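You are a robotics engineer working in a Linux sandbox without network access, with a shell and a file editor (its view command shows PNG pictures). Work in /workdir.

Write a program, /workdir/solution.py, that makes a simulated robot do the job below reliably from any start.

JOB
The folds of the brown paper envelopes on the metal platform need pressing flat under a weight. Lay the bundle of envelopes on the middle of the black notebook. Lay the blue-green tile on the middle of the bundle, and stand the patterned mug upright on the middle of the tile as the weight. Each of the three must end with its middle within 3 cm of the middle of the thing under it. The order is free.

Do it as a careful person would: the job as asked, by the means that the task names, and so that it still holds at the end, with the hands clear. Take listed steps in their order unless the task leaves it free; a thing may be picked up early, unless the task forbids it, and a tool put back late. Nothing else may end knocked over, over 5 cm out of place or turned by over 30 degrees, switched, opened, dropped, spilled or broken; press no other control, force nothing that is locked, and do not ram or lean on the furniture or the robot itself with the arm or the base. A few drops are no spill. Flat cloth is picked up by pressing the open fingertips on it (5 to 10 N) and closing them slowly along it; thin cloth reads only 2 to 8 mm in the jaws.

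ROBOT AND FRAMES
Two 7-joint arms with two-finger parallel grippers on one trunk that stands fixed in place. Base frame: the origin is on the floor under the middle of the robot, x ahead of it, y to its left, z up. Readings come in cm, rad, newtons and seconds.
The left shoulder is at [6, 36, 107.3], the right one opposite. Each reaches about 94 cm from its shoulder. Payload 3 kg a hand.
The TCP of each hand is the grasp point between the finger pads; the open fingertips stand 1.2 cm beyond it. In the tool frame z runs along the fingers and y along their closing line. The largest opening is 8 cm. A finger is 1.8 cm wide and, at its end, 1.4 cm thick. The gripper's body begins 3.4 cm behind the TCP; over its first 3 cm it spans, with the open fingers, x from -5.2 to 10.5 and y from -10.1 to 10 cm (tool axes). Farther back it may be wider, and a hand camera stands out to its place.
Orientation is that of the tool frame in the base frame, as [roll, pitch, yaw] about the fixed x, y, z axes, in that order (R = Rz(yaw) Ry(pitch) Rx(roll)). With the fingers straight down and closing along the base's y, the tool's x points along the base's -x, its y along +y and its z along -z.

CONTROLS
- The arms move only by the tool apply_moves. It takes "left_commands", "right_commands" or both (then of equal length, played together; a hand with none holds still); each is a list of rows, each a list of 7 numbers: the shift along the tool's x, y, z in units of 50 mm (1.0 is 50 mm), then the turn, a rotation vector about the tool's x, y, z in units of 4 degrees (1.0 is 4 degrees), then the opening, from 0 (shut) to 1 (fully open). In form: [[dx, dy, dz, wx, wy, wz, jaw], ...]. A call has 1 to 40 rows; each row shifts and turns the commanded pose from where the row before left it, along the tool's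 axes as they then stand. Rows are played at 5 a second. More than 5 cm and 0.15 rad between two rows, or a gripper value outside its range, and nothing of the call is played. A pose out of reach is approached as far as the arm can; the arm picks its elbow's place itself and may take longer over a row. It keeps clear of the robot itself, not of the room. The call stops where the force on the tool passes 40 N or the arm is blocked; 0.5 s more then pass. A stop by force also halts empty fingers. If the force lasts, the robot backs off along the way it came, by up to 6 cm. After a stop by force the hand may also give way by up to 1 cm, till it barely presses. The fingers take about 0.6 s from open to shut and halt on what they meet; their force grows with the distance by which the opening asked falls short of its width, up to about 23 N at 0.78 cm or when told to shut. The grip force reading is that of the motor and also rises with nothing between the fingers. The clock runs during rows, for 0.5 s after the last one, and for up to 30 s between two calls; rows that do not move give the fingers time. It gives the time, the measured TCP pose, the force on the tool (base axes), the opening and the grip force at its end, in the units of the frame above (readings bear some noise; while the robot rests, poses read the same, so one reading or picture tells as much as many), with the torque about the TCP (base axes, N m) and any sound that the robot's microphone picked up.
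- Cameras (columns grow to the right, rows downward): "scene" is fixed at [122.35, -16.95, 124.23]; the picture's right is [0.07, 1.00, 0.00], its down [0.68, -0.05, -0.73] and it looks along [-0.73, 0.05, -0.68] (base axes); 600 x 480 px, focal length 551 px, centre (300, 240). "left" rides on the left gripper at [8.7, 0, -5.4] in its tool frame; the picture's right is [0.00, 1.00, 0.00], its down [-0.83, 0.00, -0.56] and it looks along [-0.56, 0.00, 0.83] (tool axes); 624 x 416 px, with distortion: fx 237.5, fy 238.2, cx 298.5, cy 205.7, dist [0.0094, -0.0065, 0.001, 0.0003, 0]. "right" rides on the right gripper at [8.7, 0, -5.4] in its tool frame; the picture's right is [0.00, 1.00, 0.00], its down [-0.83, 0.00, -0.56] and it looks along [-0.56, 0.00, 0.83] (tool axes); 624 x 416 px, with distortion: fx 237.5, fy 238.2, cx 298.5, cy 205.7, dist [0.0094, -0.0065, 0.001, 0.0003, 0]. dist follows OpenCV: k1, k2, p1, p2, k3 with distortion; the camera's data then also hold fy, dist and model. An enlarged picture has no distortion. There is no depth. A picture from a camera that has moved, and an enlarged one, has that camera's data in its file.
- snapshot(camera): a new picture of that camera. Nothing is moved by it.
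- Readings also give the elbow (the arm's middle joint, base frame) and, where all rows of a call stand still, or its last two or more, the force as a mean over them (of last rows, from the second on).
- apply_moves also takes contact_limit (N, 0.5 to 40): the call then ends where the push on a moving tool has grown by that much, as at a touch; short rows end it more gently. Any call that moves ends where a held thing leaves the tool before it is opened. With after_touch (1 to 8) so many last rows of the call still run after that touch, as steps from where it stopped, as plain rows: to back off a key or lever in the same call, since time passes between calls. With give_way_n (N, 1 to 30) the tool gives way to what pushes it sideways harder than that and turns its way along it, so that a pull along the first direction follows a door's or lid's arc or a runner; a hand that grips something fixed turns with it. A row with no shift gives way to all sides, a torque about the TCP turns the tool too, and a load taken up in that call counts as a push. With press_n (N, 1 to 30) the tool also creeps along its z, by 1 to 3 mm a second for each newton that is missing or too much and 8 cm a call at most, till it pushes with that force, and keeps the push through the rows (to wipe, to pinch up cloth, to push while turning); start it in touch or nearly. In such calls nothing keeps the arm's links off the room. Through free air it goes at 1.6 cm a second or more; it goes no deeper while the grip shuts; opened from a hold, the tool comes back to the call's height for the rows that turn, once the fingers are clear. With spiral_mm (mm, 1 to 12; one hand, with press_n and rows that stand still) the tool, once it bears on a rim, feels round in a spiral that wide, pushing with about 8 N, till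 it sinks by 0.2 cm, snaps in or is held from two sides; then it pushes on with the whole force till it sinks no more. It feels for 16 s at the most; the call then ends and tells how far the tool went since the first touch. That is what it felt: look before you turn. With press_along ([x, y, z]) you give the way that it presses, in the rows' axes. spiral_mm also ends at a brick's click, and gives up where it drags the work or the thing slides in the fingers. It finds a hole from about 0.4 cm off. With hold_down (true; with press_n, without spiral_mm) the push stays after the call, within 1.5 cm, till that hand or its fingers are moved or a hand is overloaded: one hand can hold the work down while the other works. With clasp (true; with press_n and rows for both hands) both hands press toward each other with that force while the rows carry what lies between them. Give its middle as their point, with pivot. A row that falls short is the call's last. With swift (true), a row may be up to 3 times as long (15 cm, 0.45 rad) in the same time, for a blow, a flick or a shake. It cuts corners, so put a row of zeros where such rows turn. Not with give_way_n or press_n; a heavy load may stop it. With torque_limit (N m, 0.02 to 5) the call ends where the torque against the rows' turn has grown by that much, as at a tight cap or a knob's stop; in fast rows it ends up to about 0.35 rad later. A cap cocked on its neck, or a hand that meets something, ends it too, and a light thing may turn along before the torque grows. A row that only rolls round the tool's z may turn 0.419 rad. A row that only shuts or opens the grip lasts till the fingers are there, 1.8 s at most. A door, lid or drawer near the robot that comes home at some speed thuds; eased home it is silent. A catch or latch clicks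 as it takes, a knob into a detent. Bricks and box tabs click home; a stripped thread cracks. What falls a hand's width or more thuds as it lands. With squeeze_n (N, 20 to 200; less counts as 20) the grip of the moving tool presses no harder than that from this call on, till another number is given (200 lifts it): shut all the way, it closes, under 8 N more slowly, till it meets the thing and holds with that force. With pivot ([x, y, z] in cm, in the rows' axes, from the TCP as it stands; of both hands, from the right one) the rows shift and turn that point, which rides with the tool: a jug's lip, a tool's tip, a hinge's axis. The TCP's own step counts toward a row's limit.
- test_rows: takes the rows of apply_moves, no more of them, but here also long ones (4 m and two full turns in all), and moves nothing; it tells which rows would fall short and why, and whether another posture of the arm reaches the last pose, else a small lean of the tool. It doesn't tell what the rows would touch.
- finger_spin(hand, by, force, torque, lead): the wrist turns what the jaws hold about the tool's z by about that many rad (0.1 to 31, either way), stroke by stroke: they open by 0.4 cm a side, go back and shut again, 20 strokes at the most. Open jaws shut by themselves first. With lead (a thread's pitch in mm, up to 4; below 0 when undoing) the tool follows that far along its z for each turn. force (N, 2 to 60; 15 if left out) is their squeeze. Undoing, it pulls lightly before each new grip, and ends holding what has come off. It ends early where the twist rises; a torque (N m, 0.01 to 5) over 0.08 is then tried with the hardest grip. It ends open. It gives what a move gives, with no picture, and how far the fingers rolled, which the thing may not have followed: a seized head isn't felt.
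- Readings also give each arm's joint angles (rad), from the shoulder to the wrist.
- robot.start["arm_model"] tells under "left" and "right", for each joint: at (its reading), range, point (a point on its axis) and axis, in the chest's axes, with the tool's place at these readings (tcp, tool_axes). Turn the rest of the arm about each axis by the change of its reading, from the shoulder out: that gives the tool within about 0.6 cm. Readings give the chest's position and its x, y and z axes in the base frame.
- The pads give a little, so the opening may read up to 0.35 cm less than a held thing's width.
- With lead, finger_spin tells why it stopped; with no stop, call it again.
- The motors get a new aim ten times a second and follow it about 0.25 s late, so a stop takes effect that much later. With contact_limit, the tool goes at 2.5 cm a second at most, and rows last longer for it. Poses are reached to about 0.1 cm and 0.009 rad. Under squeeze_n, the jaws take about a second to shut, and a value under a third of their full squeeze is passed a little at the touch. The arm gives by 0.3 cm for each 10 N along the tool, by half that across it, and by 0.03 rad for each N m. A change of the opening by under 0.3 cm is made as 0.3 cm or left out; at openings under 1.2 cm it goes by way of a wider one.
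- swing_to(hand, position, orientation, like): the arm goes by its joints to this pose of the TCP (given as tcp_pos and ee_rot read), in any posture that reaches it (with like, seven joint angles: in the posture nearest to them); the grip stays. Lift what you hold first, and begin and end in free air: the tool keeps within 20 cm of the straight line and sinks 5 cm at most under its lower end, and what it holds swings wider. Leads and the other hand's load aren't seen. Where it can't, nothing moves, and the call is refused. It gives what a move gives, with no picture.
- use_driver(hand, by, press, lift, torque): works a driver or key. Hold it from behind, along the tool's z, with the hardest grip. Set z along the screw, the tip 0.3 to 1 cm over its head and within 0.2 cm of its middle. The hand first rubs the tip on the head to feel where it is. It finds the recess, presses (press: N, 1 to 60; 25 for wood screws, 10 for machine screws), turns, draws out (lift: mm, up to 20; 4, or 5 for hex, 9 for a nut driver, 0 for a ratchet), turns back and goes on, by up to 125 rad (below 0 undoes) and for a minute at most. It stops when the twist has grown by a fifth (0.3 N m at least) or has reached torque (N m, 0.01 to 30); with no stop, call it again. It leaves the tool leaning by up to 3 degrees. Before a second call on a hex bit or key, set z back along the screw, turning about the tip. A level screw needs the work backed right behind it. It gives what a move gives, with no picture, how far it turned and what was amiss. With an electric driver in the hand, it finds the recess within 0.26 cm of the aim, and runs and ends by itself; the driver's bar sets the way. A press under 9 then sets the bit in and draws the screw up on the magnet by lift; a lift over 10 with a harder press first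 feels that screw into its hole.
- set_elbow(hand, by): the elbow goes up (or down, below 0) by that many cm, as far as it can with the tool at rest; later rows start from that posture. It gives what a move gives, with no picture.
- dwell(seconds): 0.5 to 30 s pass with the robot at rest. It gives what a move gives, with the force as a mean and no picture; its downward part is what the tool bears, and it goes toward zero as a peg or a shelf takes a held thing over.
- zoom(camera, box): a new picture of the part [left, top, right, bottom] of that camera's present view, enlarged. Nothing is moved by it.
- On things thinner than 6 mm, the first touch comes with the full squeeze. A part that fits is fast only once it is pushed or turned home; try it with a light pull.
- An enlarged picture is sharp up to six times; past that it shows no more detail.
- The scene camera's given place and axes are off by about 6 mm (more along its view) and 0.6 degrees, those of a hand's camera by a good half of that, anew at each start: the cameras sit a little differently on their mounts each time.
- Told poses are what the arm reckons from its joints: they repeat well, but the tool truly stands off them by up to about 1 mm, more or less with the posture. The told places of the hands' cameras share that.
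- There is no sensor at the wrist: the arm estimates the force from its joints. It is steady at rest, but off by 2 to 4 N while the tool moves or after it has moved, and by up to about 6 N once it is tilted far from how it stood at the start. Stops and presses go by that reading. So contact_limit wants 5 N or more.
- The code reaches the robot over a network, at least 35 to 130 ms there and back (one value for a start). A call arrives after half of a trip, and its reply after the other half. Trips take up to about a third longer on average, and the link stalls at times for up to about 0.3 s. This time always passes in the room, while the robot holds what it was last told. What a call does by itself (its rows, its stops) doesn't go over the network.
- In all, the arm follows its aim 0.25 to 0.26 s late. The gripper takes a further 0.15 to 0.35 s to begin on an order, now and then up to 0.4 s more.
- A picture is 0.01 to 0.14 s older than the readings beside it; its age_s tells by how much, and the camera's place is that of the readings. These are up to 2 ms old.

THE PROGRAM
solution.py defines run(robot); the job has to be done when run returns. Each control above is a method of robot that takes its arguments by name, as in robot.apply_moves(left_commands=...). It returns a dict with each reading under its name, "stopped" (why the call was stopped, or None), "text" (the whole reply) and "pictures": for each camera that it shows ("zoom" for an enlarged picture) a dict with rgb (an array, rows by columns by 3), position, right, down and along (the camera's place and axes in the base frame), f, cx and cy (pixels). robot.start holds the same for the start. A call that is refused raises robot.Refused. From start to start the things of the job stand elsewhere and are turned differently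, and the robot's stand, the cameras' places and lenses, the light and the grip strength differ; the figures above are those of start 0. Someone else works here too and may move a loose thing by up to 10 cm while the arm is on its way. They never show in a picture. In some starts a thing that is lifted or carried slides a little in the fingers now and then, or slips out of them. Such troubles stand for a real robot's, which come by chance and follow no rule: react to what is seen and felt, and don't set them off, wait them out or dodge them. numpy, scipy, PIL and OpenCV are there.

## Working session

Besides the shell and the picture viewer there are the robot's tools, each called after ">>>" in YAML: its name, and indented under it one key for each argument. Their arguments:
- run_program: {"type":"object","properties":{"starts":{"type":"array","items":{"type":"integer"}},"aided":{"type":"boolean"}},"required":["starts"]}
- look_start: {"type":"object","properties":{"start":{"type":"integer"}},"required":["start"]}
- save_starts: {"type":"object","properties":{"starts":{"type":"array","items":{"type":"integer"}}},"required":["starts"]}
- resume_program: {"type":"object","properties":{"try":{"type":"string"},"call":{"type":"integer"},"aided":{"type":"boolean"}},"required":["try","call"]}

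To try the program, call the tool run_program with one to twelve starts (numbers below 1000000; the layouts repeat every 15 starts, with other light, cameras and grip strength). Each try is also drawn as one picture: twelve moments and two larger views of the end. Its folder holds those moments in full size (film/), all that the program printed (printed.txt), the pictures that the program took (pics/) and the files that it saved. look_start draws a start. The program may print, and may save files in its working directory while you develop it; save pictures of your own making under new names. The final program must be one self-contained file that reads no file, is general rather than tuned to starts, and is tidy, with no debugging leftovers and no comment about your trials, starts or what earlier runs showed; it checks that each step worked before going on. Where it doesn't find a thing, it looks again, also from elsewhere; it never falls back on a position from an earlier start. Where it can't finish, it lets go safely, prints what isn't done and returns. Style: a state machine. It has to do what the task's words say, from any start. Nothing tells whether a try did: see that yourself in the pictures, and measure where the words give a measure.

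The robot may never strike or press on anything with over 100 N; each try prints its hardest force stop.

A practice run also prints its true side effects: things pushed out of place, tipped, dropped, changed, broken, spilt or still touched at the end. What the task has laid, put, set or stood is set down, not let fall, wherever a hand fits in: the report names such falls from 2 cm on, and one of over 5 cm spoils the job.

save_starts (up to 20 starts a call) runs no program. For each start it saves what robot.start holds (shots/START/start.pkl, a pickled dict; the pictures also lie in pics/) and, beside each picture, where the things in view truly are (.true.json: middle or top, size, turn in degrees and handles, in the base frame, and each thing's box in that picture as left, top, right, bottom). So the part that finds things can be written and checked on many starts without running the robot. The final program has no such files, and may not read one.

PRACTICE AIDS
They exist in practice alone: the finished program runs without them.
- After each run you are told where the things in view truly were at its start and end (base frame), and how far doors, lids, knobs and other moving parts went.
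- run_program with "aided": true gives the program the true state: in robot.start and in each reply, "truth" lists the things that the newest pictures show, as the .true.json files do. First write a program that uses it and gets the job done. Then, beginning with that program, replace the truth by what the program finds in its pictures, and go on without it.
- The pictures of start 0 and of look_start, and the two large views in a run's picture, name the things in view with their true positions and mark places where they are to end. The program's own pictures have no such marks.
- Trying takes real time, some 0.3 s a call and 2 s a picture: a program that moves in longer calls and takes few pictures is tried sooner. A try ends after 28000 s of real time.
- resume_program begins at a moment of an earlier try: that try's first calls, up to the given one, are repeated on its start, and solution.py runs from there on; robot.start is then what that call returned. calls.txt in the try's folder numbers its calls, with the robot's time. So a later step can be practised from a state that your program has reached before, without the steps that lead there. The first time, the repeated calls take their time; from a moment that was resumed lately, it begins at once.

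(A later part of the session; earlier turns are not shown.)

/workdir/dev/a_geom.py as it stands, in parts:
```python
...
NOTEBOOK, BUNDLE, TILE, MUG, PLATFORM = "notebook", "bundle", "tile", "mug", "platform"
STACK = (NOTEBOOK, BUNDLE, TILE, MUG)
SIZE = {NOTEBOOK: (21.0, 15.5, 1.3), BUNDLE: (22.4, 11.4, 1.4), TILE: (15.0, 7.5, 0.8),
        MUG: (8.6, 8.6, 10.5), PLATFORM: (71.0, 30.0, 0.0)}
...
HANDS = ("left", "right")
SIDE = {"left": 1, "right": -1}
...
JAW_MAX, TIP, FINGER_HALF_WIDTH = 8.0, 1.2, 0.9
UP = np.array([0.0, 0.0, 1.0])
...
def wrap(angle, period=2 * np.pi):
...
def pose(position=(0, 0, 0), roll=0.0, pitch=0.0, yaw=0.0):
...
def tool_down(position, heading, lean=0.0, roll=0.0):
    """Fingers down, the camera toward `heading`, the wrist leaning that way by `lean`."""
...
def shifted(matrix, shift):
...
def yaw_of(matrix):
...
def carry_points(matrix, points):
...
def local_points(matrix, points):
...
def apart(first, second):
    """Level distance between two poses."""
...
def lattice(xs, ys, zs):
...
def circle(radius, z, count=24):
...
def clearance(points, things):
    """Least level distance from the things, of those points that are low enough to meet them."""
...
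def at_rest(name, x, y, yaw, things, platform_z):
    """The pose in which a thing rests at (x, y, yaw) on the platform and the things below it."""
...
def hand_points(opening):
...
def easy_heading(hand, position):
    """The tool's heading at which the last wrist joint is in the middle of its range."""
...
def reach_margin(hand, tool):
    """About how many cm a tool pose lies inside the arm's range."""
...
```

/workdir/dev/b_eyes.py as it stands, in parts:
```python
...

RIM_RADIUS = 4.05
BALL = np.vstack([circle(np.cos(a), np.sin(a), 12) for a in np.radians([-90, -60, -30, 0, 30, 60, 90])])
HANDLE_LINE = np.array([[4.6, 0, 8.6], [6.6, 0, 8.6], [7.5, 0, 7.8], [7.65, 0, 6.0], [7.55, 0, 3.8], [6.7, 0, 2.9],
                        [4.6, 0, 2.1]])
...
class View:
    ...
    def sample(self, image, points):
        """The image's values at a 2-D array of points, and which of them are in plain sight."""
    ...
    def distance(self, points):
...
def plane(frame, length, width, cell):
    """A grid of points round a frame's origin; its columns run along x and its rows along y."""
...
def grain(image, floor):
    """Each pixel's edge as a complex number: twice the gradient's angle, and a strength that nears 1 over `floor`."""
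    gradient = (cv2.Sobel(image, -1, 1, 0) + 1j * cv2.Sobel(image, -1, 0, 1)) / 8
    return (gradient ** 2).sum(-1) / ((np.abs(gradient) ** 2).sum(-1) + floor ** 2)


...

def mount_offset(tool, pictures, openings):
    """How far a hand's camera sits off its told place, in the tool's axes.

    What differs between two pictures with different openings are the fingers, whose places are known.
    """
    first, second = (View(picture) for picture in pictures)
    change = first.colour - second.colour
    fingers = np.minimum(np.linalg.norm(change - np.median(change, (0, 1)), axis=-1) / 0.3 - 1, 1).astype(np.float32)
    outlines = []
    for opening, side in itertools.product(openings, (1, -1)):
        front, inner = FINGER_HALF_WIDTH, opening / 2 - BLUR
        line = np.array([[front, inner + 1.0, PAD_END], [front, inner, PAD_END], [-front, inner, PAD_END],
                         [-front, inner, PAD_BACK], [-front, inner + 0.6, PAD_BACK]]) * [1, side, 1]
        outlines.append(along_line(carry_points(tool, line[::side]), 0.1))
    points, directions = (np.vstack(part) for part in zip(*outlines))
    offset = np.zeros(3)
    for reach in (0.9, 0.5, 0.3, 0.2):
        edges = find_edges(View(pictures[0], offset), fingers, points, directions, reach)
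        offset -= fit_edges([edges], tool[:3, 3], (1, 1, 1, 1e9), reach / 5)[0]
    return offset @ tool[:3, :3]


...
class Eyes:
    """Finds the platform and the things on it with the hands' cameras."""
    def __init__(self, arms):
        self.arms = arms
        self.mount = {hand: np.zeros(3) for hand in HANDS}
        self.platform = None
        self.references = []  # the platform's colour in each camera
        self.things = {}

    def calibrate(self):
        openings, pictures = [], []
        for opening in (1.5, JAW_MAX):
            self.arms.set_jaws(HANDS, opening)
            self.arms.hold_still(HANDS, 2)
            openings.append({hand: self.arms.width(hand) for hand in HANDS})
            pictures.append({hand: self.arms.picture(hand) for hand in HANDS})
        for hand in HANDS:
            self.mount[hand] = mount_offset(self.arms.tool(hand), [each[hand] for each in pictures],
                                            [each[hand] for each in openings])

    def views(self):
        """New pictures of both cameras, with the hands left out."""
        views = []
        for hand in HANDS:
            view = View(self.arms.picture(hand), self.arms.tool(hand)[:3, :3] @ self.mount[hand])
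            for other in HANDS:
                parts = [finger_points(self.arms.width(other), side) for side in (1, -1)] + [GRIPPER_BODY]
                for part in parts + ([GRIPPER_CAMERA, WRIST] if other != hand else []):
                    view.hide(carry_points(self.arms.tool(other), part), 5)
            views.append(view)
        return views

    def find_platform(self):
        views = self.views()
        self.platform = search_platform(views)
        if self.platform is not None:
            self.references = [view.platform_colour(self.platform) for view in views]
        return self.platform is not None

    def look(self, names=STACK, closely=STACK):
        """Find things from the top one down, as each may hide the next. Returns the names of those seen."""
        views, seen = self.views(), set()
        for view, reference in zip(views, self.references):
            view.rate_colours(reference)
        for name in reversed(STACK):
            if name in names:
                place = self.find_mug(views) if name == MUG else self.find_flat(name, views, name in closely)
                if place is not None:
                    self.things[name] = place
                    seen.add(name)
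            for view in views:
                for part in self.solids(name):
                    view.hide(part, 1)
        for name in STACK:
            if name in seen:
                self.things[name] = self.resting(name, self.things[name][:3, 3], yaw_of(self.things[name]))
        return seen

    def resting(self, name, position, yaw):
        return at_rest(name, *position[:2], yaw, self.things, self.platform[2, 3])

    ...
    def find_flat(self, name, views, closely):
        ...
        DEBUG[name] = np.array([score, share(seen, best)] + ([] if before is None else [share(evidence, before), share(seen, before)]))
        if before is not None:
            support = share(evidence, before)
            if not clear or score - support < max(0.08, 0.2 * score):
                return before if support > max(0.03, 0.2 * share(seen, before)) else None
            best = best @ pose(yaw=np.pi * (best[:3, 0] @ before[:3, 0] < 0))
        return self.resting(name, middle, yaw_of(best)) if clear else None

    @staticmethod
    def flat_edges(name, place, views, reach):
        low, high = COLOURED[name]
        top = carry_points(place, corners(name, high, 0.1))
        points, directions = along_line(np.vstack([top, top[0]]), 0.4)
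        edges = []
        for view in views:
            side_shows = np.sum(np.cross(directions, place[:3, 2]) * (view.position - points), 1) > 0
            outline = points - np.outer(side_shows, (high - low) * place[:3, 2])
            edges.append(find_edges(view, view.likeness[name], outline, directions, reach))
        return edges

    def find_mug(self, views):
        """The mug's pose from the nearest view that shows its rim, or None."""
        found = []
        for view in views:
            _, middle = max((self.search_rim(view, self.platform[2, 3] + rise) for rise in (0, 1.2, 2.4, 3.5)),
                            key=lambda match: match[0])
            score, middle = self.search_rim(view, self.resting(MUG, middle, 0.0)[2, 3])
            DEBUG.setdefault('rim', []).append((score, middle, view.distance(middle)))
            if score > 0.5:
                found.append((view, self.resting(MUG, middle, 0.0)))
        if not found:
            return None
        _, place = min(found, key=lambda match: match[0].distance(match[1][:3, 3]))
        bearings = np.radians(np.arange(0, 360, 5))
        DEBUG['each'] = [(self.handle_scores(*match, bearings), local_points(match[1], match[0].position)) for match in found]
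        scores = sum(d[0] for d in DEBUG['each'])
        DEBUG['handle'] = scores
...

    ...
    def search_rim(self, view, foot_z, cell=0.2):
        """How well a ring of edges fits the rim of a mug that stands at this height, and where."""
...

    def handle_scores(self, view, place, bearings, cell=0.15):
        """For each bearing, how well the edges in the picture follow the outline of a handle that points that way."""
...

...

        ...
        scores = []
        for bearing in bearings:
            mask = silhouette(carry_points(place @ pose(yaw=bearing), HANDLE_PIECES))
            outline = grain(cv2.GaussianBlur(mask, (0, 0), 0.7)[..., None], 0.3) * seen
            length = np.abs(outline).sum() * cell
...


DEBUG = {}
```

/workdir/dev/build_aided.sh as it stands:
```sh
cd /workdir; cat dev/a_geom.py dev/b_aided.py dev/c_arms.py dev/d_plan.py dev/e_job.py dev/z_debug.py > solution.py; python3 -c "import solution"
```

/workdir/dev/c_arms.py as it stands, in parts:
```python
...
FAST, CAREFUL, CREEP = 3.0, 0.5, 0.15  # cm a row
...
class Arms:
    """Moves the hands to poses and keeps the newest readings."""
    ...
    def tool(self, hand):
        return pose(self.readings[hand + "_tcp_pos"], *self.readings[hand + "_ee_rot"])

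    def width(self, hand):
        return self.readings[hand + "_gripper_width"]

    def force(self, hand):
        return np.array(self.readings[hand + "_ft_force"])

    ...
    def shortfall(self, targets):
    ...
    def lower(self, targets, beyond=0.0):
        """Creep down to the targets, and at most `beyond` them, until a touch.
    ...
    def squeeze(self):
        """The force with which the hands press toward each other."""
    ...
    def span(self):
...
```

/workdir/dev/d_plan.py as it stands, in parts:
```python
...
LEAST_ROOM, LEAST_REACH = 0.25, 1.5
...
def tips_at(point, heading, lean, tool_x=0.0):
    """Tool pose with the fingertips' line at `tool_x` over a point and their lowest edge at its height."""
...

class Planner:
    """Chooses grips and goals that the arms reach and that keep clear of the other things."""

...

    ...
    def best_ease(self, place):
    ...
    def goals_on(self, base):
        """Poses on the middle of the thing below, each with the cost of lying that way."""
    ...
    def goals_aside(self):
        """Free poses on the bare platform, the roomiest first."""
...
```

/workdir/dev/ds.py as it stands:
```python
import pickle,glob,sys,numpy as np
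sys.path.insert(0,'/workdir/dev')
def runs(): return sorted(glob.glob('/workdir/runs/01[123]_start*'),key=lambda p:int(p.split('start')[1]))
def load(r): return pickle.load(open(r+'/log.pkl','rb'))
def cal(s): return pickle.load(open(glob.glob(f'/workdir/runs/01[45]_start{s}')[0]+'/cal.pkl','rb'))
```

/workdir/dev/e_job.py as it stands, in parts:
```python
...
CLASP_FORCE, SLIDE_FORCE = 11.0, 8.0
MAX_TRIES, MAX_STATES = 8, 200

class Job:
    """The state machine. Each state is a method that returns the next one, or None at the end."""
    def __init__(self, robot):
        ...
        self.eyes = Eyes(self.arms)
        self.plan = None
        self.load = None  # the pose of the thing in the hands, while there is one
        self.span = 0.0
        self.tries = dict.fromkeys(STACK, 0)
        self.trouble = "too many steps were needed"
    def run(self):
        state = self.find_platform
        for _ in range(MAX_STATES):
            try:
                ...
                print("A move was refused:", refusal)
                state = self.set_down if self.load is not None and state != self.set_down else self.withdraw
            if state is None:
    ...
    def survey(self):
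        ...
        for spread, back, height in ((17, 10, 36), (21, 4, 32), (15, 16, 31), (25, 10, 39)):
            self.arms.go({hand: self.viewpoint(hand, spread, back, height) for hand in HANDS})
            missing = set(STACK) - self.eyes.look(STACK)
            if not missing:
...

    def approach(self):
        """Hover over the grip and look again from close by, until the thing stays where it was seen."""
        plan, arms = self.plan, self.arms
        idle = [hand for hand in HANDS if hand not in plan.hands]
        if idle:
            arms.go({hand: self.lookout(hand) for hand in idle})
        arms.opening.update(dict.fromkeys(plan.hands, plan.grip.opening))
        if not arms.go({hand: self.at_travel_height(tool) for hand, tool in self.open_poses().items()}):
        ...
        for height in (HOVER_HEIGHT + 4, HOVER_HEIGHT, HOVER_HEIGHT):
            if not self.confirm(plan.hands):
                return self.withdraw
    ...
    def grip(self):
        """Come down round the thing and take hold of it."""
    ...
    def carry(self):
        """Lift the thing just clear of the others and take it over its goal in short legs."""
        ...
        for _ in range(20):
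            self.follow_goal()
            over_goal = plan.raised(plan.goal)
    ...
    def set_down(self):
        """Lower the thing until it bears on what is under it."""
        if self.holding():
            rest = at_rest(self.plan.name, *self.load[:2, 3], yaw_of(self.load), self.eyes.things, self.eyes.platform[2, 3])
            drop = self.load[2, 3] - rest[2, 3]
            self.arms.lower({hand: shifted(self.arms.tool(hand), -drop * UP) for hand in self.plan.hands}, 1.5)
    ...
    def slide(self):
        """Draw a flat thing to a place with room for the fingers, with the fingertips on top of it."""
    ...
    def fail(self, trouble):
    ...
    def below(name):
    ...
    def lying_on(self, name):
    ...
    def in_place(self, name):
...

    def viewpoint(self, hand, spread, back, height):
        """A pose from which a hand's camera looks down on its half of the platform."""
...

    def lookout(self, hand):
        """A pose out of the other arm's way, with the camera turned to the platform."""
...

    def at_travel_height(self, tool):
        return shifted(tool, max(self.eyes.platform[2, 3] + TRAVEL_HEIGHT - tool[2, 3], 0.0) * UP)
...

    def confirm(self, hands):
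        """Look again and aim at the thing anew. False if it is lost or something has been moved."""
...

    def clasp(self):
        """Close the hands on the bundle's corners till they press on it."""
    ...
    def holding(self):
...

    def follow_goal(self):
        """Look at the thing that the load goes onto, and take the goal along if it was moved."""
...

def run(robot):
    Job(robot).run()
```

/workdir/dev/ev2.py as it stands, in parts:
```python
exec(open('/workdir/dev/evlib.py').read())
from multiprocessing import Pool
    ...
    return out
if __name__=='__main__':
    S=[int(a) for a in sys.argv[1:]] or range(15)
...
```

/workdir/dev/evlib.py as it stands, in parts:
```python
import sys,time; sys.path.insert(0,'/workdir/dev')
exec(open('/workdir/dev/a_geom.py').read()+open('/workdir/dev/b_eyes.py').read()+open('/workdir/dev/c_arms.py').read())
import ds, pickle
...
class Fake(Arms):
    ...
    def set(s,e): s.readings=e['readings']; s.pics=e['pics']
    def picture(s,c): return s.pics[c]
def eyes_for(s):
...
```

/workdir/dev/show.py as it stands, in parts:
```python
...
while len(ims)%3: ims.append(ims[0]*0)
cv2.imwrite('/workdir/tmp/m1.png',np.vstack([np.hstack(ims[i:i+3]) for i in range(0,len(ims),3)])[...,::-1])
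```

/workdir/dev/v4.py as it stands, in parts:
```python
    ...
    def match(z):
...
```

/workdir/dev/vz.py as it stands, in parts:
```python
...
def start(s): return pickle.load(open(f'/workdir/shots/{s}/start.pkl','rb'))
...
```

```bash
cd /workdir/dev; export OMP_NUM_THREADS=1 OPENBLAS_NUM_THREADS=1
python - <<'E'
s=open('b_eyes.py').read()
s=s.replace("gradient = (cv2.Sobel(image, -1, 1, 0) + 1j * cv2.Sobel(image, -1, 0, 1)) / 8","gradient = np.atleast_3d(cv2.Sobel(image, -1, 1, 0) + 1j * cv2.Sobel(image, -1, 0, 1)) / 8")
s=s.replace("grain(cv2.GaussianBlur(mask, (0, 0), 0.7)[..., None], 0.3)","grain(cv2.GaussianBlur(mask, (0, 0), 0.7), 0.3)")
open('b_eyes.py','w').write(s)
E
python ev2.py; python rep2.py 0.8 mug | head -70
```

```text
time 0.42138616659295813
notebook survey    seen  73/ 73 mean [-0.04 -0.06  0.    0.03] sd [0.19 0.24 0.   1.04] max [0.77 0.54 0.   3.62]
notebook approach  seen 202/226 mean [-0.04 -0.06  0.   -0.01] sd [0.19 0.25 0.   1.01] max [0.77 0.54 0.   3.62]
notebook carry     seen 108/122 mean [-0.04 -0.03  0.   -0.03] sd [0.19 0.23 0.   1.03] max [0.77 0.54 0.   3.62]
bundle   survey    seen  73/ 73 mean [-0.07 -0.07  0.   -0.16] sd [0.13 0.15 0.   0.56] max [0.42 0.54 0.   1.86]
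bundle   target    seen  79/ 79 mean [0.03 0.01 0.   0.2 ] sd [0.24 0.43 0.   0.56] max [1.27 3.62 0.   1.34]
bundle   approach  seen 147/147 mean [-0.06 -0.07  0.   -0.25] sd [0.12 0.13 0.   0.66] max [0.27 0.36 0.   1.86]
bundle   carry     seen  87/ 87 mean [-0.09 -0.07  0.   -0.27] sd [0.21 0.13 0.   0.63] max [1.74 0.36 0.   1.86]
tile     survey    seen  73/ 73 mean [-0.03 -0.04 -0.    0.02] sd [0.12 0.14 0.   0.51] max [0.29 0.33 0.01 2.22]
tile     target    seen  87/ 87 mean [-0.02  0.   -0.    0.  ] sd [0.09 0.1  0.01 0.34] max [0.27 0.32 0.03 0.9 ]
tile     approach  seen 131/139 mean [-0.04 -0.04  0.   -0.01] sd [0.09 0.15 0.   0.47] max [0.27 0.33 0.   1.46]
tile     carry     seen  25/ 25 mean [-0.02 -0.07  0.   -0.12] sd [0.09 0.12 0.   0.55] max [0.17 0.24 0.   1.46]
mug      survey    seen  72/ 73 mean [0.09 0.02 0.   9.79] sd [ 0.12  0.16  0.   38.92] max [  0.41   0.35   0.   173.  ]
mug      target    seen  59/ 60 mean [ 0.12  0.04  0.   -2.51] sd [ 0.16  0.19  0.   24.11] max [  0.41   0.44   0.   133.  ]
mug      approach  seen  96/166 mean [-0.02  0.38  0.   -5.49] sd [ 0.34  0.47  0.   13.21] max [ 1.56  1.8   0.   72.  ]
ERR  1 1 survey   mug [  0.19  -0.06   0.   153.  ] None ([(0.85, 33), (0.34, 36)], np.float32(0.78911895))
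ERR  1 23 approach T mug [  0.02   0.16   0.   -67.  ] None ([(0.78, 17), (0.58, 84)], np.float32(2.8769162))
ERR  1 24 approach T mug [  0.02   0.16   0.   -67.  ] None ([(0.75, 16), (0.57, 84)], np.float32(2.9432402))
ERR  4 12 survey   mug [  0.08  -0.2    0.   158.  ] None ([(0.87, 30), (0.47, 32)], np.float32(1.0782359))
ERR  4 21 approach T mug [ -0.11  -0.18   0.   -62.  ] None ([(0.81, 16), (0.59, 80)], np.float32(2.3166213))
ERR  4 22 approach T mug [ -0.11  -0.18   0.   -62.  ] None ([(0.79, 15), (0.62, 79)], np.float32(2.1784067))
ERR  9 13 approach   mug [-0.42  0.92  0.   -2.  ] None ([(0.8, 51), (0.37, 20)], np.float32(4.1839275))
ERR  9 14 approach   mug [-0.42  0.92  0.   -2.  ] None ([(0.8, 51), (0.17, 10)], np.float32(4.250863))
ERR  9 15 approach   mug [-0.42  0.92  0.   -2.  ] None ([(0.81, 51), (0.0, 75)], np.float32(4.1569376))
ERR  9 16 approach   mug [-0.22  0.89  0.   -2.  ] None ([(0.8, 51), (0.0, 75)], np.float32(3.8086352))
ERR  9 20 approach   mug [-0.39  1.11  0.   -2.  ] None ([(0.82, 51), (0.34, 24)], np.float32(4.1915402))
ERR  9 21 approach   mug [-0.39  1.11  0.   -2.  ] None ([(0.82, 51), (0.16, 8)], np.float32(4.186995))
ERR  9 22 approach   mug [-0.19  1.09  0.   -2.  ] None ([(0.82, 51), (0.0, 57)], np.float32(3.786159))
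ERR  9 23 approach   mug [-0.39  1.11  0.   -2.  ] None ([(0.82, 51), (0.0, 57)], np.float32(4.1916246))
ERR  9 25 approach   mug [-0.42  0.92  0.   -2.  ] None ([(0.81, 51), (0.33, 15)], np.float32(4.1765265))
ERR  9 26 approach   mug [-0.22  0.89  0.   -2.  ] None ([(0.81, 51), (0.16, 8)], np.float32(4.0262))
ERR  9 27 approach   mug [-0.42  0.92  0.   -2.  ] None ([(0.82, 51), (0.0, 57)], np.float32(4.306388))
ERR  9 28 approach   mug [-0.22  0.89  0.   -2.  ] None ([(0.82, 51), (0.0, 57)], np.float32(3.9859886))
ERR  9 31 approach   mug [-0.22  0.89  0.   -2.  ] None ([(0.83, 51), (0.42, 21)], np.float32(3.784306))
ERR  9 32 approach   mug [-0.22  0.89  0.   -2.  ] None ([(0.82, 51), (0.18, 7)], np.float32(3.8463244))
ERR  9 33 approach   mug [-0.22  0.89  0.   -2.  ] None ([(0.81, 51), (0.0, 52)], np.float32(3.7960188))
ERR  9 34 approach   mug [-0.22  0.89  0.   -2.  ] None ([(0.82, 51), (0.0, 52)], np.float32(3.8172514))
MISS 9 40 approach mug None [(0.49, array([30.01, 16.75, 67.3 ])), (0.39, array([42.79,  5.42, 70.04]))]
ERR  10 24 approach   mug [  0.78   0.22   0.   -67.  ] None ([(0.78, 34), (0.54, 80)], np.float32(1.3863115))
ERR  10 25 approach   mug [ -0.64   1.8    0.   -72.  ] None ([(0.39, 36), (0.57, 80)], np.float32(2.4480634))
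ERR  10 26 approach   mug [ -0.64   1.8    0.   -67.  ] None ([(0.0, 43), (0.55, 80)], np.float32(2.477229))
ERR  10 27 approach   mug [ -0.66   1.61   0.   -67.  ] None ([(0.0, 38), (0.54, 80)], np.float32(2.556406))
ERR  10 36 survey   mug [  0.04  -0.25   0.   126.  ] None ([(0.86, 30), (0.71, 42)], np.float32(0.9752028))
ERR  11 2 approach   mug [ 1.09  0.01  0.   -2.  ] None ([(0.36, 15), (0.5, 50)], np.float32(0.041822474))
ERR  11 8 survey   mug [ 0.1   0.16  0.   83.  ] None ([(0.87, 31), (0.39, 37)], np.float32(0.9292814))
ERR  11 20 approach T mug [  0.27  -0.07   0.   133.  ] None ([(0.6, 13), (0.49, 70)], np.float32(1.1363335))
MISS 13 1 survey mug None [(0.81, array([26.83, 21.88, 67.3 ])), (0.35, array([62.85,  3.88, 67.3 ]))]
ERR  13 10 approach   mug [-0.17  1.24  0.   -2.  ] None ([(0.84, 48), (0.35, 24)], np.float32(4.029427))
ERR  13 11 approach   mug [-0.17  1.24  0.   -2.  ] None ([(0.85, 48), (0.18, 10)], np.float32(3.9700053))
ERR  13 12 approach   mug [-0.17  1.24  0.   -2.  ] None ([(0.84, 48), (0.0, 76)], np.float32(3.9688034))
ERR  13 13 approach   mug [-0.17  1.24  0.   -2.  ] None ([(0.84, 48), (0.0, 76)], np.float32(4.017776))
ERR  13 26 survey   mug [  0.02  -0.17   0.   121.  ] None ([(0.86, 30), (0.72, 43)], np.float32(0.9243125))
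ERR  14 2 approach   mug [ 1.56  0.24  0.   -2.  ] None ([(0.27, 15), (0.56, 52)], np.float32(0.0))
ERR  14 8 survey   mug [  0.15   0.22   0.   173.  ] None ([(0.87, 29), (0.39, 32)], np.float32(1.1531464))
```

```bash
cd /workdir/dev; cat > rep4.py <<'E'
import pickle,numpy as np,sys
np.set_printoptions(precision=2,suppress=True,linewidth=220)
out=pickle.load(open('/workdir/tmp/ev2.pkl','rb'))
B=np.radians(np.arange(0,360,5))
rows=[]
for r in out:
    if 'each' not in r['dbg']: continue
    T=r['true']['mug']; y=np.arctan2(T[1,0],T[0,0])
    d=np.abs((B-y+np.pi)%(2*np.pi)-np.pi)
    for sc,eye in r['dbg']['each']:
        rel=np.degrees((np.arctan2(eye[1],eye[0])-y+np.pi)%(2*np.pi)-np.pi)
        rows.append((np.linalg.norm(eye),np.hypot(*eye[:2]),eye[2],abs(rel),sc[d<0.2].max(),sc[d>0.45].max(),r['state']=='survey',r['s'],r['i']))
rows=np.array(rows)
for lo,hi in ((0,20),(20,28),(28,36),(36,45),(45,60),(60,99)):
    for a,b in ((0,100),(100,140),(140,181)):
        m=(rows[:,0]>=lo)&(rows[:,0]<hi)&(rows[:,3]>=a)&(rows[:,3]<b)
        if m.any(): print(lo,hi,a,b,m.sum(),'true',np.percentile(rows[m,4],[0,10,50,100]),'false',np.percentile(rows[m,5],[50,90,100]))
m=(rows[:,6]>0)&(rows[:,0]<38)
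print(rows[m][np.argsort(rows[m,4])][:24])
E
python rep4.py
```

```text
20 28 100 140 59 true [0.49 0.65 1.1  2.17] false [0.77 1.14 1.41]
36 45 0 100 15 true [0.04 0.54 1.01 1.75] false [0.67 0.85 1.02]
36 45 100 140 10 true [-0.03  0.8   1.28  1.56] false [0.59 0.68 1.18]
36 45 140 181 54 true [-0.11  0.53  1.16  1.59] false [0.68 1.11 1.46]
45 60 0 100 110 true [1.81 2.11 3.07 4.36] false [0.96 1.53 1.89]
45 60 140 181 13 true [-0.04 -0.01  0.25  0.52] false [0.8  1.02 1.07]
60 99 100 140 21 true [0.88 1.08 1.48 1.57] false [0.75 0.83 0.87]
60 99 140 181 10 true [0. 0. 0. 0.] false [2.46 2.75 2.87]
[[37.21 10.22 35.78 24.33  0.88  0.82  1.    4.   27.  ]
 [37.24 10.55 35.72 23.96  1.01  0.51  1.   14.   23.  ]]
```

```bash
cd /workdir/dev; export OMP_NUM_THREADS=1 OPENBLAS_NUM_THREADS=1; cat > showh.py <<'E'
exec(open('/workdir/dev/evlib.py').read())
ims=[]
for a in sys.argv[1:]:
    s,i=map(int,a.split(','))
    arms,eyes=eyes_for(s); eyes.find_platform(); eyes.platform[2,3]=56.8
    e=ds.load(ds.runs()[s])[i]; arms.set(e); T=e['things'][MUG]
    v=min(eyes.views(),key=lambda v:v.distance(T[:3,3]))
    frame=pose(carry_points(T,(0,0,8.6)),yaw=yaw_of(eyes.platform)); grid=plane(frame,24,24,0.08)
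    im,seen=v.sample(v.picture['rgb'],grid); im=im.copy()
    eye=local_points(frame,v.position); own=local_points(frame,carry_points(T,HANDLE_LINE))
    c=(eye+(own-eye)*eye[2]/(eye[2]-own[:,2:]))[:,:2]/0.08+len(im)//2
    for p in c: cv2.circle(im,tuple(p.round().astype(int).tolist()),1,(255,0,0),-1)
    cv2.putText(im,a,(3,14),0,0.5,(255,255,0),1)
    ims.append(im)
while len(ims)%5: ims.append(ims[0]*0)
cv2.imwrite('/workdir/tmp/m1.png',np.vstack([np.hstack(ims[i:i+5]) for i in range(0,len(ims),5)])[...,::-1])
E
python showh.py 0,1 1,1 2,1 3,1 4,1 4,12 10,36 11,8 13,1 13,26 14,8 11,20 1,23 4,21 4,27
```

```text
(no output)
```

View /workdir/tmp/m1.png

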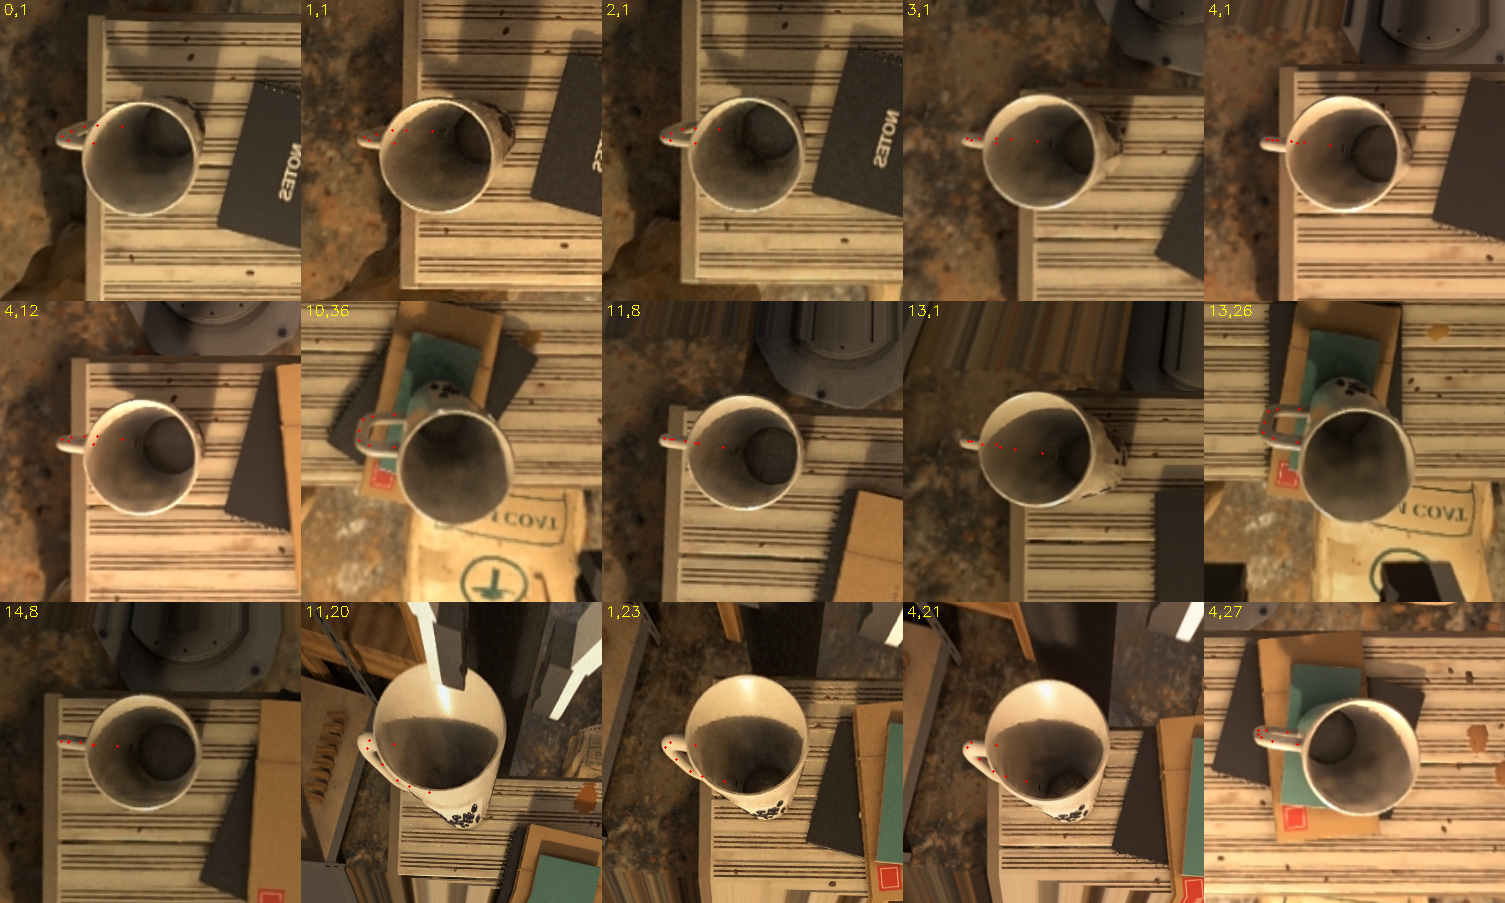

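```bash
cd /workdir/dev; cp b_eyes.py ../tmp/b_eyes_v1.py; cp e_job.py ../tmp/e_job_v1.py
python - <<'E'
s=open('b_eyes.py').read()
s=s.replace('''RIM_RADIUS = 4.05
''','''MOVED = 1.8  # a thing that is seen farther than this from its last place has been moved
RIM_RADIUS = 4.05
BEARINGS = np.radians(np.arange(0, 360, 5))
''')
s=s.replace('''        self.things = {}

    def calibrate''','''        self.things = {}
        self.votes = {}  # for each place from which the mug was seen, the scores of its handle's bearings

    def calibrate''')
s=s.replace('''                place = self.find_mug(views) if name == MUG else self.find_flat(name, views, name in closely)
''','''                place = self.find_mug(views, name in closely) if name == MUG else self.find_flat(name, views, name in closely)
''')
s=s.replace('''    def resting(self, name, position, yaw):''','''    def expect(self, name, place):
        """Take note that the hands have brought a thing to a place."""
        self.things[name] = place
        if name == MUG:
            self.votes = {"hand": 2.0 * np.exp(-(wrap(BEARINGS - yaw_of(place)) / 0.25) ** 2)}

    def correct_level(self, rise):
        self.platform = shifted(self.platform, rise * UP)
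        self.things = {name: shifted(place, rise * UP) for name, place in self.things.items()}

    def handle_known(self):
        votes = sum(self.votes.values())
        rivals = np.abs(wrap(BEARINGS - BEARINGS[votes.argmax()])) > 0.5
        return votes.max() - votes[rivals].max() > 1.3

    def resting(self, name, position, yaw):''')
a=s.index("    def find_mug(self"); b=s.index("    @staticmethod\n    def edges_without_ribs")
s=s[:a]+'''    def find_mug(self, views, closely):
        """The mug's pose from the nearest view that shows its rim, or None."""
        before, found = self.things.get(MUG), []
        for view in views:
            _, middle = max((self.search_rim(view, self.platform[2, 3] + rise) for rise in (0, 1.2, 2.4, 3.5)),
                            key=lambda match: match[0])
            score, middle = self.search_rim(view, self.resting(MUG, middle, 0.0)[2, 3])
            place, distance = self.resting(MUG, middle, 0.0), view.distance(middle)
            stayed = before is not None and apart(before, place) < max(MOVED, 0.05 * distance)
            DEBUG.setdefault('rim', []).append((score, middle, distance))
            if score > (0.45 if stayed else 0.6) and distance < 55:
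                found.append((distance, view, place, stayed))
        if not found:
            return None
        _, _, nearest, stayed = min(found, key=lambda match: match[0])
        if stayed and not closely:
            return before
        if not stayed:
            self.votes = {}
        for _, view, place, _ in found:
            if apart(place, nearest) < MOVED:
                self.votes[tuple((view.position / 8).round())] = self.handle_scores(view, place)
        DEBUG['handle'] = sum(self.votes.values())
        return nearest @ pose(yaw=BEARINGS[sum(self.votes.values()).argmax()])

'''+s[b:]
s=s.replace("def handle_scores(self, view, place, bearings, cell=0.15):","def handle_scores(self, view, place, cell=0.15):").replace("for bearing in bearings:","for bearing in BEARINGS:")
open('b_eyes.py','w').write(s)

s=open('d_plan.py').read()
s=s.replace('''class Planner:
''','''def bare_spot(platform, things):
    """A hand, and a pose in which its shut fingers touch the platform well clear of the things."""
    options = []
    for hand, spot in itertools.product(HANDS, lattice(np.arange(-27, 28, 3), (-8, -4, 0, 4, 8), [0])):
        point = carry_points(platform, spot)
        tool = tips_at(point, easy_heading(hand, point), 0.0)
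        room = clearance(carry_points(tool, hand_points(0.0)), things)
        options.append((min(room, 6.0) + min(reach_margin(hand, tool), 8.0) + 0.02 * SIDE[hand] * point[1], hand, tool))
    return max(options, key=lambda option: option[0])[1:]


class Planner:
''')
open('d_plan.py','w').write(s)

s=open('e_job.py').read()
s=s.replace("MAX_TRIES, MAX_STATES = 8, 200","TOUCH_GIVE = 0.18  # how far into a surface the fingertips read at a touch\nMAX_TRIES, MAX_STATES = 12, 400")
s=s.replace('''        self.plan = None
        self.load''','''        self.felt = None  # the point at which the platform's height was felt
        self.plan = None
        self.load''')
s=s.replace("self.tries = dict.fromkeys(STACK, 0)","self.tries = dict.fromkeys(SIZE, 0)")
s=s.replace("state = self.find_platform\n","state = self.calibrate\n")
a=s.index("    def find_platform(self):"); b=s.index("    def approach(self):")
s=s[:a]+'''    def calibrate(self):
        """Raise the hands and find how their cameras sit."""
        self.arms.go(self.overview(48, 20))
        self.eyes.calibrate()
        return self.find_platform

    def find_platform(self):
        """Look at the space ahead of the robot, from further places if need be."""
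        for ahead, aside in ((48, 20), (42, 30), (56, 16)):
            self.arms.go(self.overview(ahead, aside))
            if self.eyes.find_platform():
                return self.survey
        return self.fail("the platform was not found")

    def survey(self):
        """Find all four things from above the platform, from further places if need be."""
        missing = set(STACK)
        for spread, back, height in ((17, 10, 36), (21, 4, 32), (15, 16, 31), (25, 10, 39), (17, 10, 36)):
            self.arms.go({hand: self.viewpoint(hand, spread, back, height) for hand in HANDS})
            missing -= self.eyes.look()
            if not missing:
                return self.choose if self.eyes.handle_known() else self.find_handle
        return self.fail("not found: " + ", ".join(sorted(missing)))

    def find_handle(self):
        """Look at the mug from several sides, until it is clear which way its handle points."""
        middle = self.eyes.things[MUG][:3, 3]
        hand = "left" if middle[1] > 0 else "right"
        self.make_way([hand])
        for turn in np.radians([-60, 60, 0, -110, 110]):
            heading = easy_heading(hand, middle) + turn
            tool = tool_down(middle + [11 * np.cos(heading), 11 * np.sin(heading), 25], heading)
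            if reach_margin(hand, tool) > LEAST_REACH and self.arms.go({hand: tool}):
                self.eyes.look(closely=[MUG])
                if self.eyes.handle_known():
                    break
        return self.choose

    def feel_platform(self):
        """Touch a bare spot of the platform, which tells its height better than the cameras do."""
        arms = self.arms
        self.tries[PLATFORM] += 1
        if self.tries[PLATFORM] > MAX_TRIES:
            return self.fail("the platform's height could not be felt")
        hand, tool = bare_spot(self.eyes.platform, self.eyes.things)
        self.make_way([hand])
        arms.opening[hand] = 1.5
        if not arms.go({hand: self.at_travel_height(tool)}) or self.something_moved():
            return self.withdraw
        arms.go({hand: shifted(tool, 3.0 * UP)}, 1.5)
        arms.go({hand: shifted(tool, 2.5 * UP)}, CAREFUL)
        rise = arms.lower({hand: tool}, 2.5)
        if arms.readings["stopped"] and abs(rise) < 2.3:
            self.eyes.correct_level(rise + TOUCH_GIVE)
            self.felt = carry_points(arms.tool(hand), [(0, 0, TIP)])
        return self.withdraw

    def choose(self):
        """Plan the next step for the lowest thing that is not yet where it belongs."""
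        things = self.eyes.things
        name = next((name for name in STACK[1:] if not self.in_place(name)), None)
        if name is None:
            return self.finish
        if self.felt is None or not self.plan and clearance(self.felt, things) < 1.5:
            return self.feel_platform
        self.tries[name] += 1
        if self.tries[name] > MAX_TRIES:
            return self.fail(f"the {name} could not be put in place")
        covers = self.lying_on(name) or [other for other in self.lying_on(self.below(name)) if other == MUG != name]
        planner = Planner(self.eyes.platform, things, covers[-1] if covers else name)
        goals = planner.goals_aside() if covers else planner.goals_on(things[self.below(name)])
        self.plan = planner.carry(goals)
        if not self.plan and planner.name != MUG and planner.best_ease(planner.place) == -np.inf:
            self.plan = planner.slide()
        if not self.plan and planner.name != MUG:
            planner = Planner(self.eyes.platform, things, MUG)
            self.plan = planner.carry(planner.goals_aside())
        return self.approach if self.plan else self.fail(f"there is no room to move the {name}")

'''+s[b:]
s=s.replace('''        idle = [hand for hand in HANDS if hand not in plan.hands]
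        if idle:
            arms.go({hand: self.lookout(hand) for hand in idle})
''','''        self.make_way(plan.hands)
''')
s=s.replace("self.confirm(plan.hands)","self.confirm()")
a=s.index("    def confirm(self"); b=s.index("    def clasp(self")
s=s[:a]+'''    def something_moved(self, names=STACK):
        before = dict(self.eyes.things)
        return any(apart(before[name], self.eyes.things[name]) > MOVED for name in self.eyes.look(names, closely=()))

    def confirm(self):
        """Look again and aim at the thing anew. False if it is lost or something has been moved."""
        plan, before = self.plan, dict(self.eyes.things)
        seen = self.eyes.look(closely=[plan.name])
        if plan.name not in seen or any(apart(before[name], self.eyes.things[name]) > MOVED for name in seen):
            return False
        plan.start = self.eyes.things[plan.name]
        return True

'''+s[b:]
a=s.index("    def lookout(self"); b=s.index("    def at_travel_height")
s=s[:a]+'''    def make_way(self, busy):
        """Take the other hand out of the way, with its camera turned to the platform."""
        for hand in set(HANDS) - set(busy):
            position = np.array([48.0, 46.0 * SIDE[hand], self.eyes.platform[2, 3] + 32.0])
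            away = position - self.eyes.platform[:3, 3]
            self.arms.go({hand: tool_down(position, np.arctan2(away[1], away[0]), 0.25)})

'''+s[b:]
s=s.replace('''    def viewpoint(self''','''    @staticmethod
    def overview(ahead, aside):
        return {hand: tool_down((ahead, aside * SIDE[hand], 100), np.pi, -0.2) for hand in HANDS}

    def viewpoint(self''')
s=s.replace('''            self.arms.go({hand: self.viewpoint(hand, spread, back, height) for hand in HANDS})
''','''            self.arms.opening.update(dict.fromkeys(HANDS, JAW_MAX))
            self.arms.go({hand: self.viewpoint(hand, spread, back, height) for hand in HANDS})
''')
a=s.index("    def follow_goal(self"); b=s.index("def run(robot)")
s=s[:a]+'''    def watch_way(self):
        """Look at the other things, and choose the goal anew if one of them was moved."""
        plan, eyes = self.plan, self.eyes
        eyes.expect(plan.name, self.load)
        on_stack = apart(eyes.things[self.below(plan.name)], plan.goal) < MOVED
        if apart(self.load, plan.goal) > 6.0 and self.something_moved([name for name in STACK if name != plan.name]):
            planner = Planner(eyes.platform, {**eyes.things, plan.name: self.under_load()}, plan.name)
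            goals = planner.goals_on(eyes.things[self.below(plan.name)]) if on_stack else planner.goals_aside()
            anew = planner.carry(goals, [plan.grip]) or planner.carry(planner.goals_aside(), [plan.grip])
            plan.goal = anew.goal if anew else plan.start

    def under_load(self):
        """The pose in which the load would rest if it were lowered here."""
        return self.eyes.resting(self.plan.name, self.load[:3, 3], yaw_of(self.load))


'''+s[b:]
s=s.replace("self.follow_goal()","self.watch_way()")
s=s.replace('''        if self.holding():
            rest = at_rest(self.plan.name, *self.load[:2, 3], yaw_of(self.load), self.eyes.things, self.eyes.platform[2, 3])
            drop''','''        rest = self.under_load()
        self.eyes.expect(self.plan.name, rest)
        if self.holding():
            drop''')
open('e_job.py','w').write(s)
E
cat > z_debug.py <<'E'


import pickle, time
np.set_printoptions(precision=2, suppress=True, linewidth=200)
LOG=[]; PICS={}
import builtins
def dprint(*a):
    with open('trace.txt','a') as f: builtins.print(*a,file=f)
STATE=['']
def desc(T): return '(%.1f %.1f %.1f y%.0f t%.0f)'%(*T[:3,3],np.degrees(yaw_of(T)),np.degrees(np.arccos(min(1,abs(T[2,2])))))
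_picture=Arms.picture
def picture(self,c):
    PICS[c]=_picture(self,c); return PICS[c]
Arms.picture=picture
_look=Eyes.look
def look(self,names=STACK,closely=STACK):
    pre=dict(things=dict(self.things),votes=dict(self.votes),platform=self.platform,mount=dict(self.mount),references=self.references)
    DEBUG.clear(); seen=_look(self,names,closely)
    LOG.append(dict(pics=dict(PICS),names=names,closely=closely,pre=pre,things=dict(self.things),state=STATE[0],readings={k:v for k,v in self.arms.readings.items() if k not in('pictures','truth')}))
    s='    look%d '%(len(LOG)-1)+' '.join(k[0]+(desc(self.things[k]) if k not in pre['things'] or np.abs(pre['things'][k]-self.things[k]).max()>1e-3 else '=') if k in seen else k[0]+'?' for k in names)
    if 'rim' in DEBUG: s+=' rim '+' '.join('%.2f@%d'%(a[0],a[2]) for a in DEBUG['rim'])
    if 'handle' in DEBUG:
        v=DEBUG['handle']; s+=' handle %.1f/%.1f'%(v.max(),v[np.abs(wrap(BEARINGS-BEARINGS[v.argmax()]))>0.5].max())
    dprint(s)
    return seen
Eyes.look=look
def traced(name):
    f=getattr(Job,name)
    def g(self):
        STATE[0]=name; t0=time.process_time()
        n=f(self)
        s='[%s] t=%.0f cpu=%.1f -> %s'%(name,self.arms.readings['t'],time.process_time()-t0,getattr(n,'__name__',None))
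        if name in('find_platform','feel_platform') and self.eyes.platform is not None: s+=' %s z=%.2f'%(desc(self.eyes.platform),self.eyes.platform[2,3])
        if name=='calibrate': s+=str(self.eyes.mount)
        if name=='choose' and self.plan and n==self.approach:
            p=self.plan; s+=' %s %s %s goal%s score %.1f '%(p.name,p.hands,'carry' if p.carry_z else 'SLIDE',desc(p.goal),p.score)+' '.join(desc(p.start@t) for t in p.grip.holding.values())
        dprint(s)
        return n
    g.__name__=name
    setattr(Job,name,g)
for n in 'calibrate find_platform survey find_handle feel_platform choose approach grip carry set_down release slide withdraw'.split(): traced(n)
_follow=Arms.follow
def follow(self,paths,**o):
    ok=_follow(self,paths,**o); r=self.readings
    extra=[l for l in r['text'].split('\n') if not l.startswith(('left_','right_','left joints','right joints','chest','t:','stop'))]
    if STATE[0] in('grip','carry','set_down','slide','feel_platform') or not ok or extra:
        dprint('     ',' | '.join('%s %s F%s w%.2f'%(h[0],r[h+'_tcp_pos'],r[h+'_ft_force'],r[h+'_gripper_width']) for h in paths),('sq %.1f span %.2f'%(self.squeeze(),self.span()) if len(paths)==2 else ''),(r['stopped'] or '')[:110].replace('the force on the tool changed by as much as was asked','TOUCH').split('; the comm')[0],'NOTE '+str(extra) if extra else '')
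    return ok
Arms.follow=follow
_go=Arms.go
def go(self,t,*a,**o):
    ok=_go(self,t,*a,**o)
    if not ok and not self.readings['stopped']: dprint('      SHORT',self.shortfall(t),{h:(desc(x),desc(self.tool(h)),self.readings[h+'_joint angles']) for h,x in t.items()})
    return ok
Arms.go=go
def run(robot):
    try: Job(robot).run()
    finally: pickle.dump(LOG,open('log.pkl','wb'))
E
cat > build_debug.sh <<'E'
cd /workdir/dev; cat a_geom.py b_eyes.py c_arms.py d_plan.py e_job.py z_debug.py > ../solution.py; python -c "import ast;ast.parse(open('/workdir/solution.py').read())"
E
sh build_debug.sh; df -h /workdir | tail -1; du -sh ../runs
```

```text
/dev/vda        252G  3.5G   78G   5% /
2.0G	../runs
```

>>> run_program:
  starts: [0,1]

```text
start 0: the program ran to its end; ended at 225 s after 163 calls; force stops 0; side effects: none; picture: runs/016_start0/film.png
truly, at the start (base frame, cm): bundle of envelopes middle [64.3, -8.5, 57.5], turned 45.0 degrees; notebook middle [53.7, 8.4, 57.5], turned 45.0 degrees; glazed tile middle [78.7, -24.9, 57.2], turned 45.0 degrees; patterned mug middle [40.2, 21.9, 62.1], turned 127.0 degrees
truly, at the end (base frame, cm): bundle of envelopes middle [53.8, 8.1, 58.8], turned 32.0 degrees; notebook middle [53.7, 8.4, 57.5], turned 45.0 degrees; glazed tile middle [54.2, 8.2, 59.9], turned 31.0 degrees; patterned mug middle [53.6, 9.1, 65.6], turned 122.0 degrees
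Done; offsets in cm: bundle 0.2, tile 0.6, mug 1.3

start 1: the program ran to its end; ended at 249 s after 192 calls; force stops 0; side effects: none; picture: runs/016_start1/film.png
truly, at the start (base frame, cm): bundle of envelopes middle [56.9, -7.6, 57.5], turned 45.0 degrees; notebook middle [46.6, 8.5, 57.5], turned 45.0 degrees; glazed tile middle [74.0, -24.7, 57.2], turned 45.0 degrees; patterned mug middle [35.9, 24.0, 62.1], turned 127.0 degrees
truly, at the end (base frame, cm): bundle of envelopes middle [46.6, 8.4, 58.8], turned 12.0 degrees; notebook middle [46.6, 8.5, 57.5], turned 45.0 degrees; glazed tile middle [46.6, 8.6, 59.9], turned 1.0 degrees; patterned mug middle [45.7, 9.5, 65.6], turned 135.0 degrees
Done; offsets in cm: bundle 0.1, tile 0.2, mug 1.4
```

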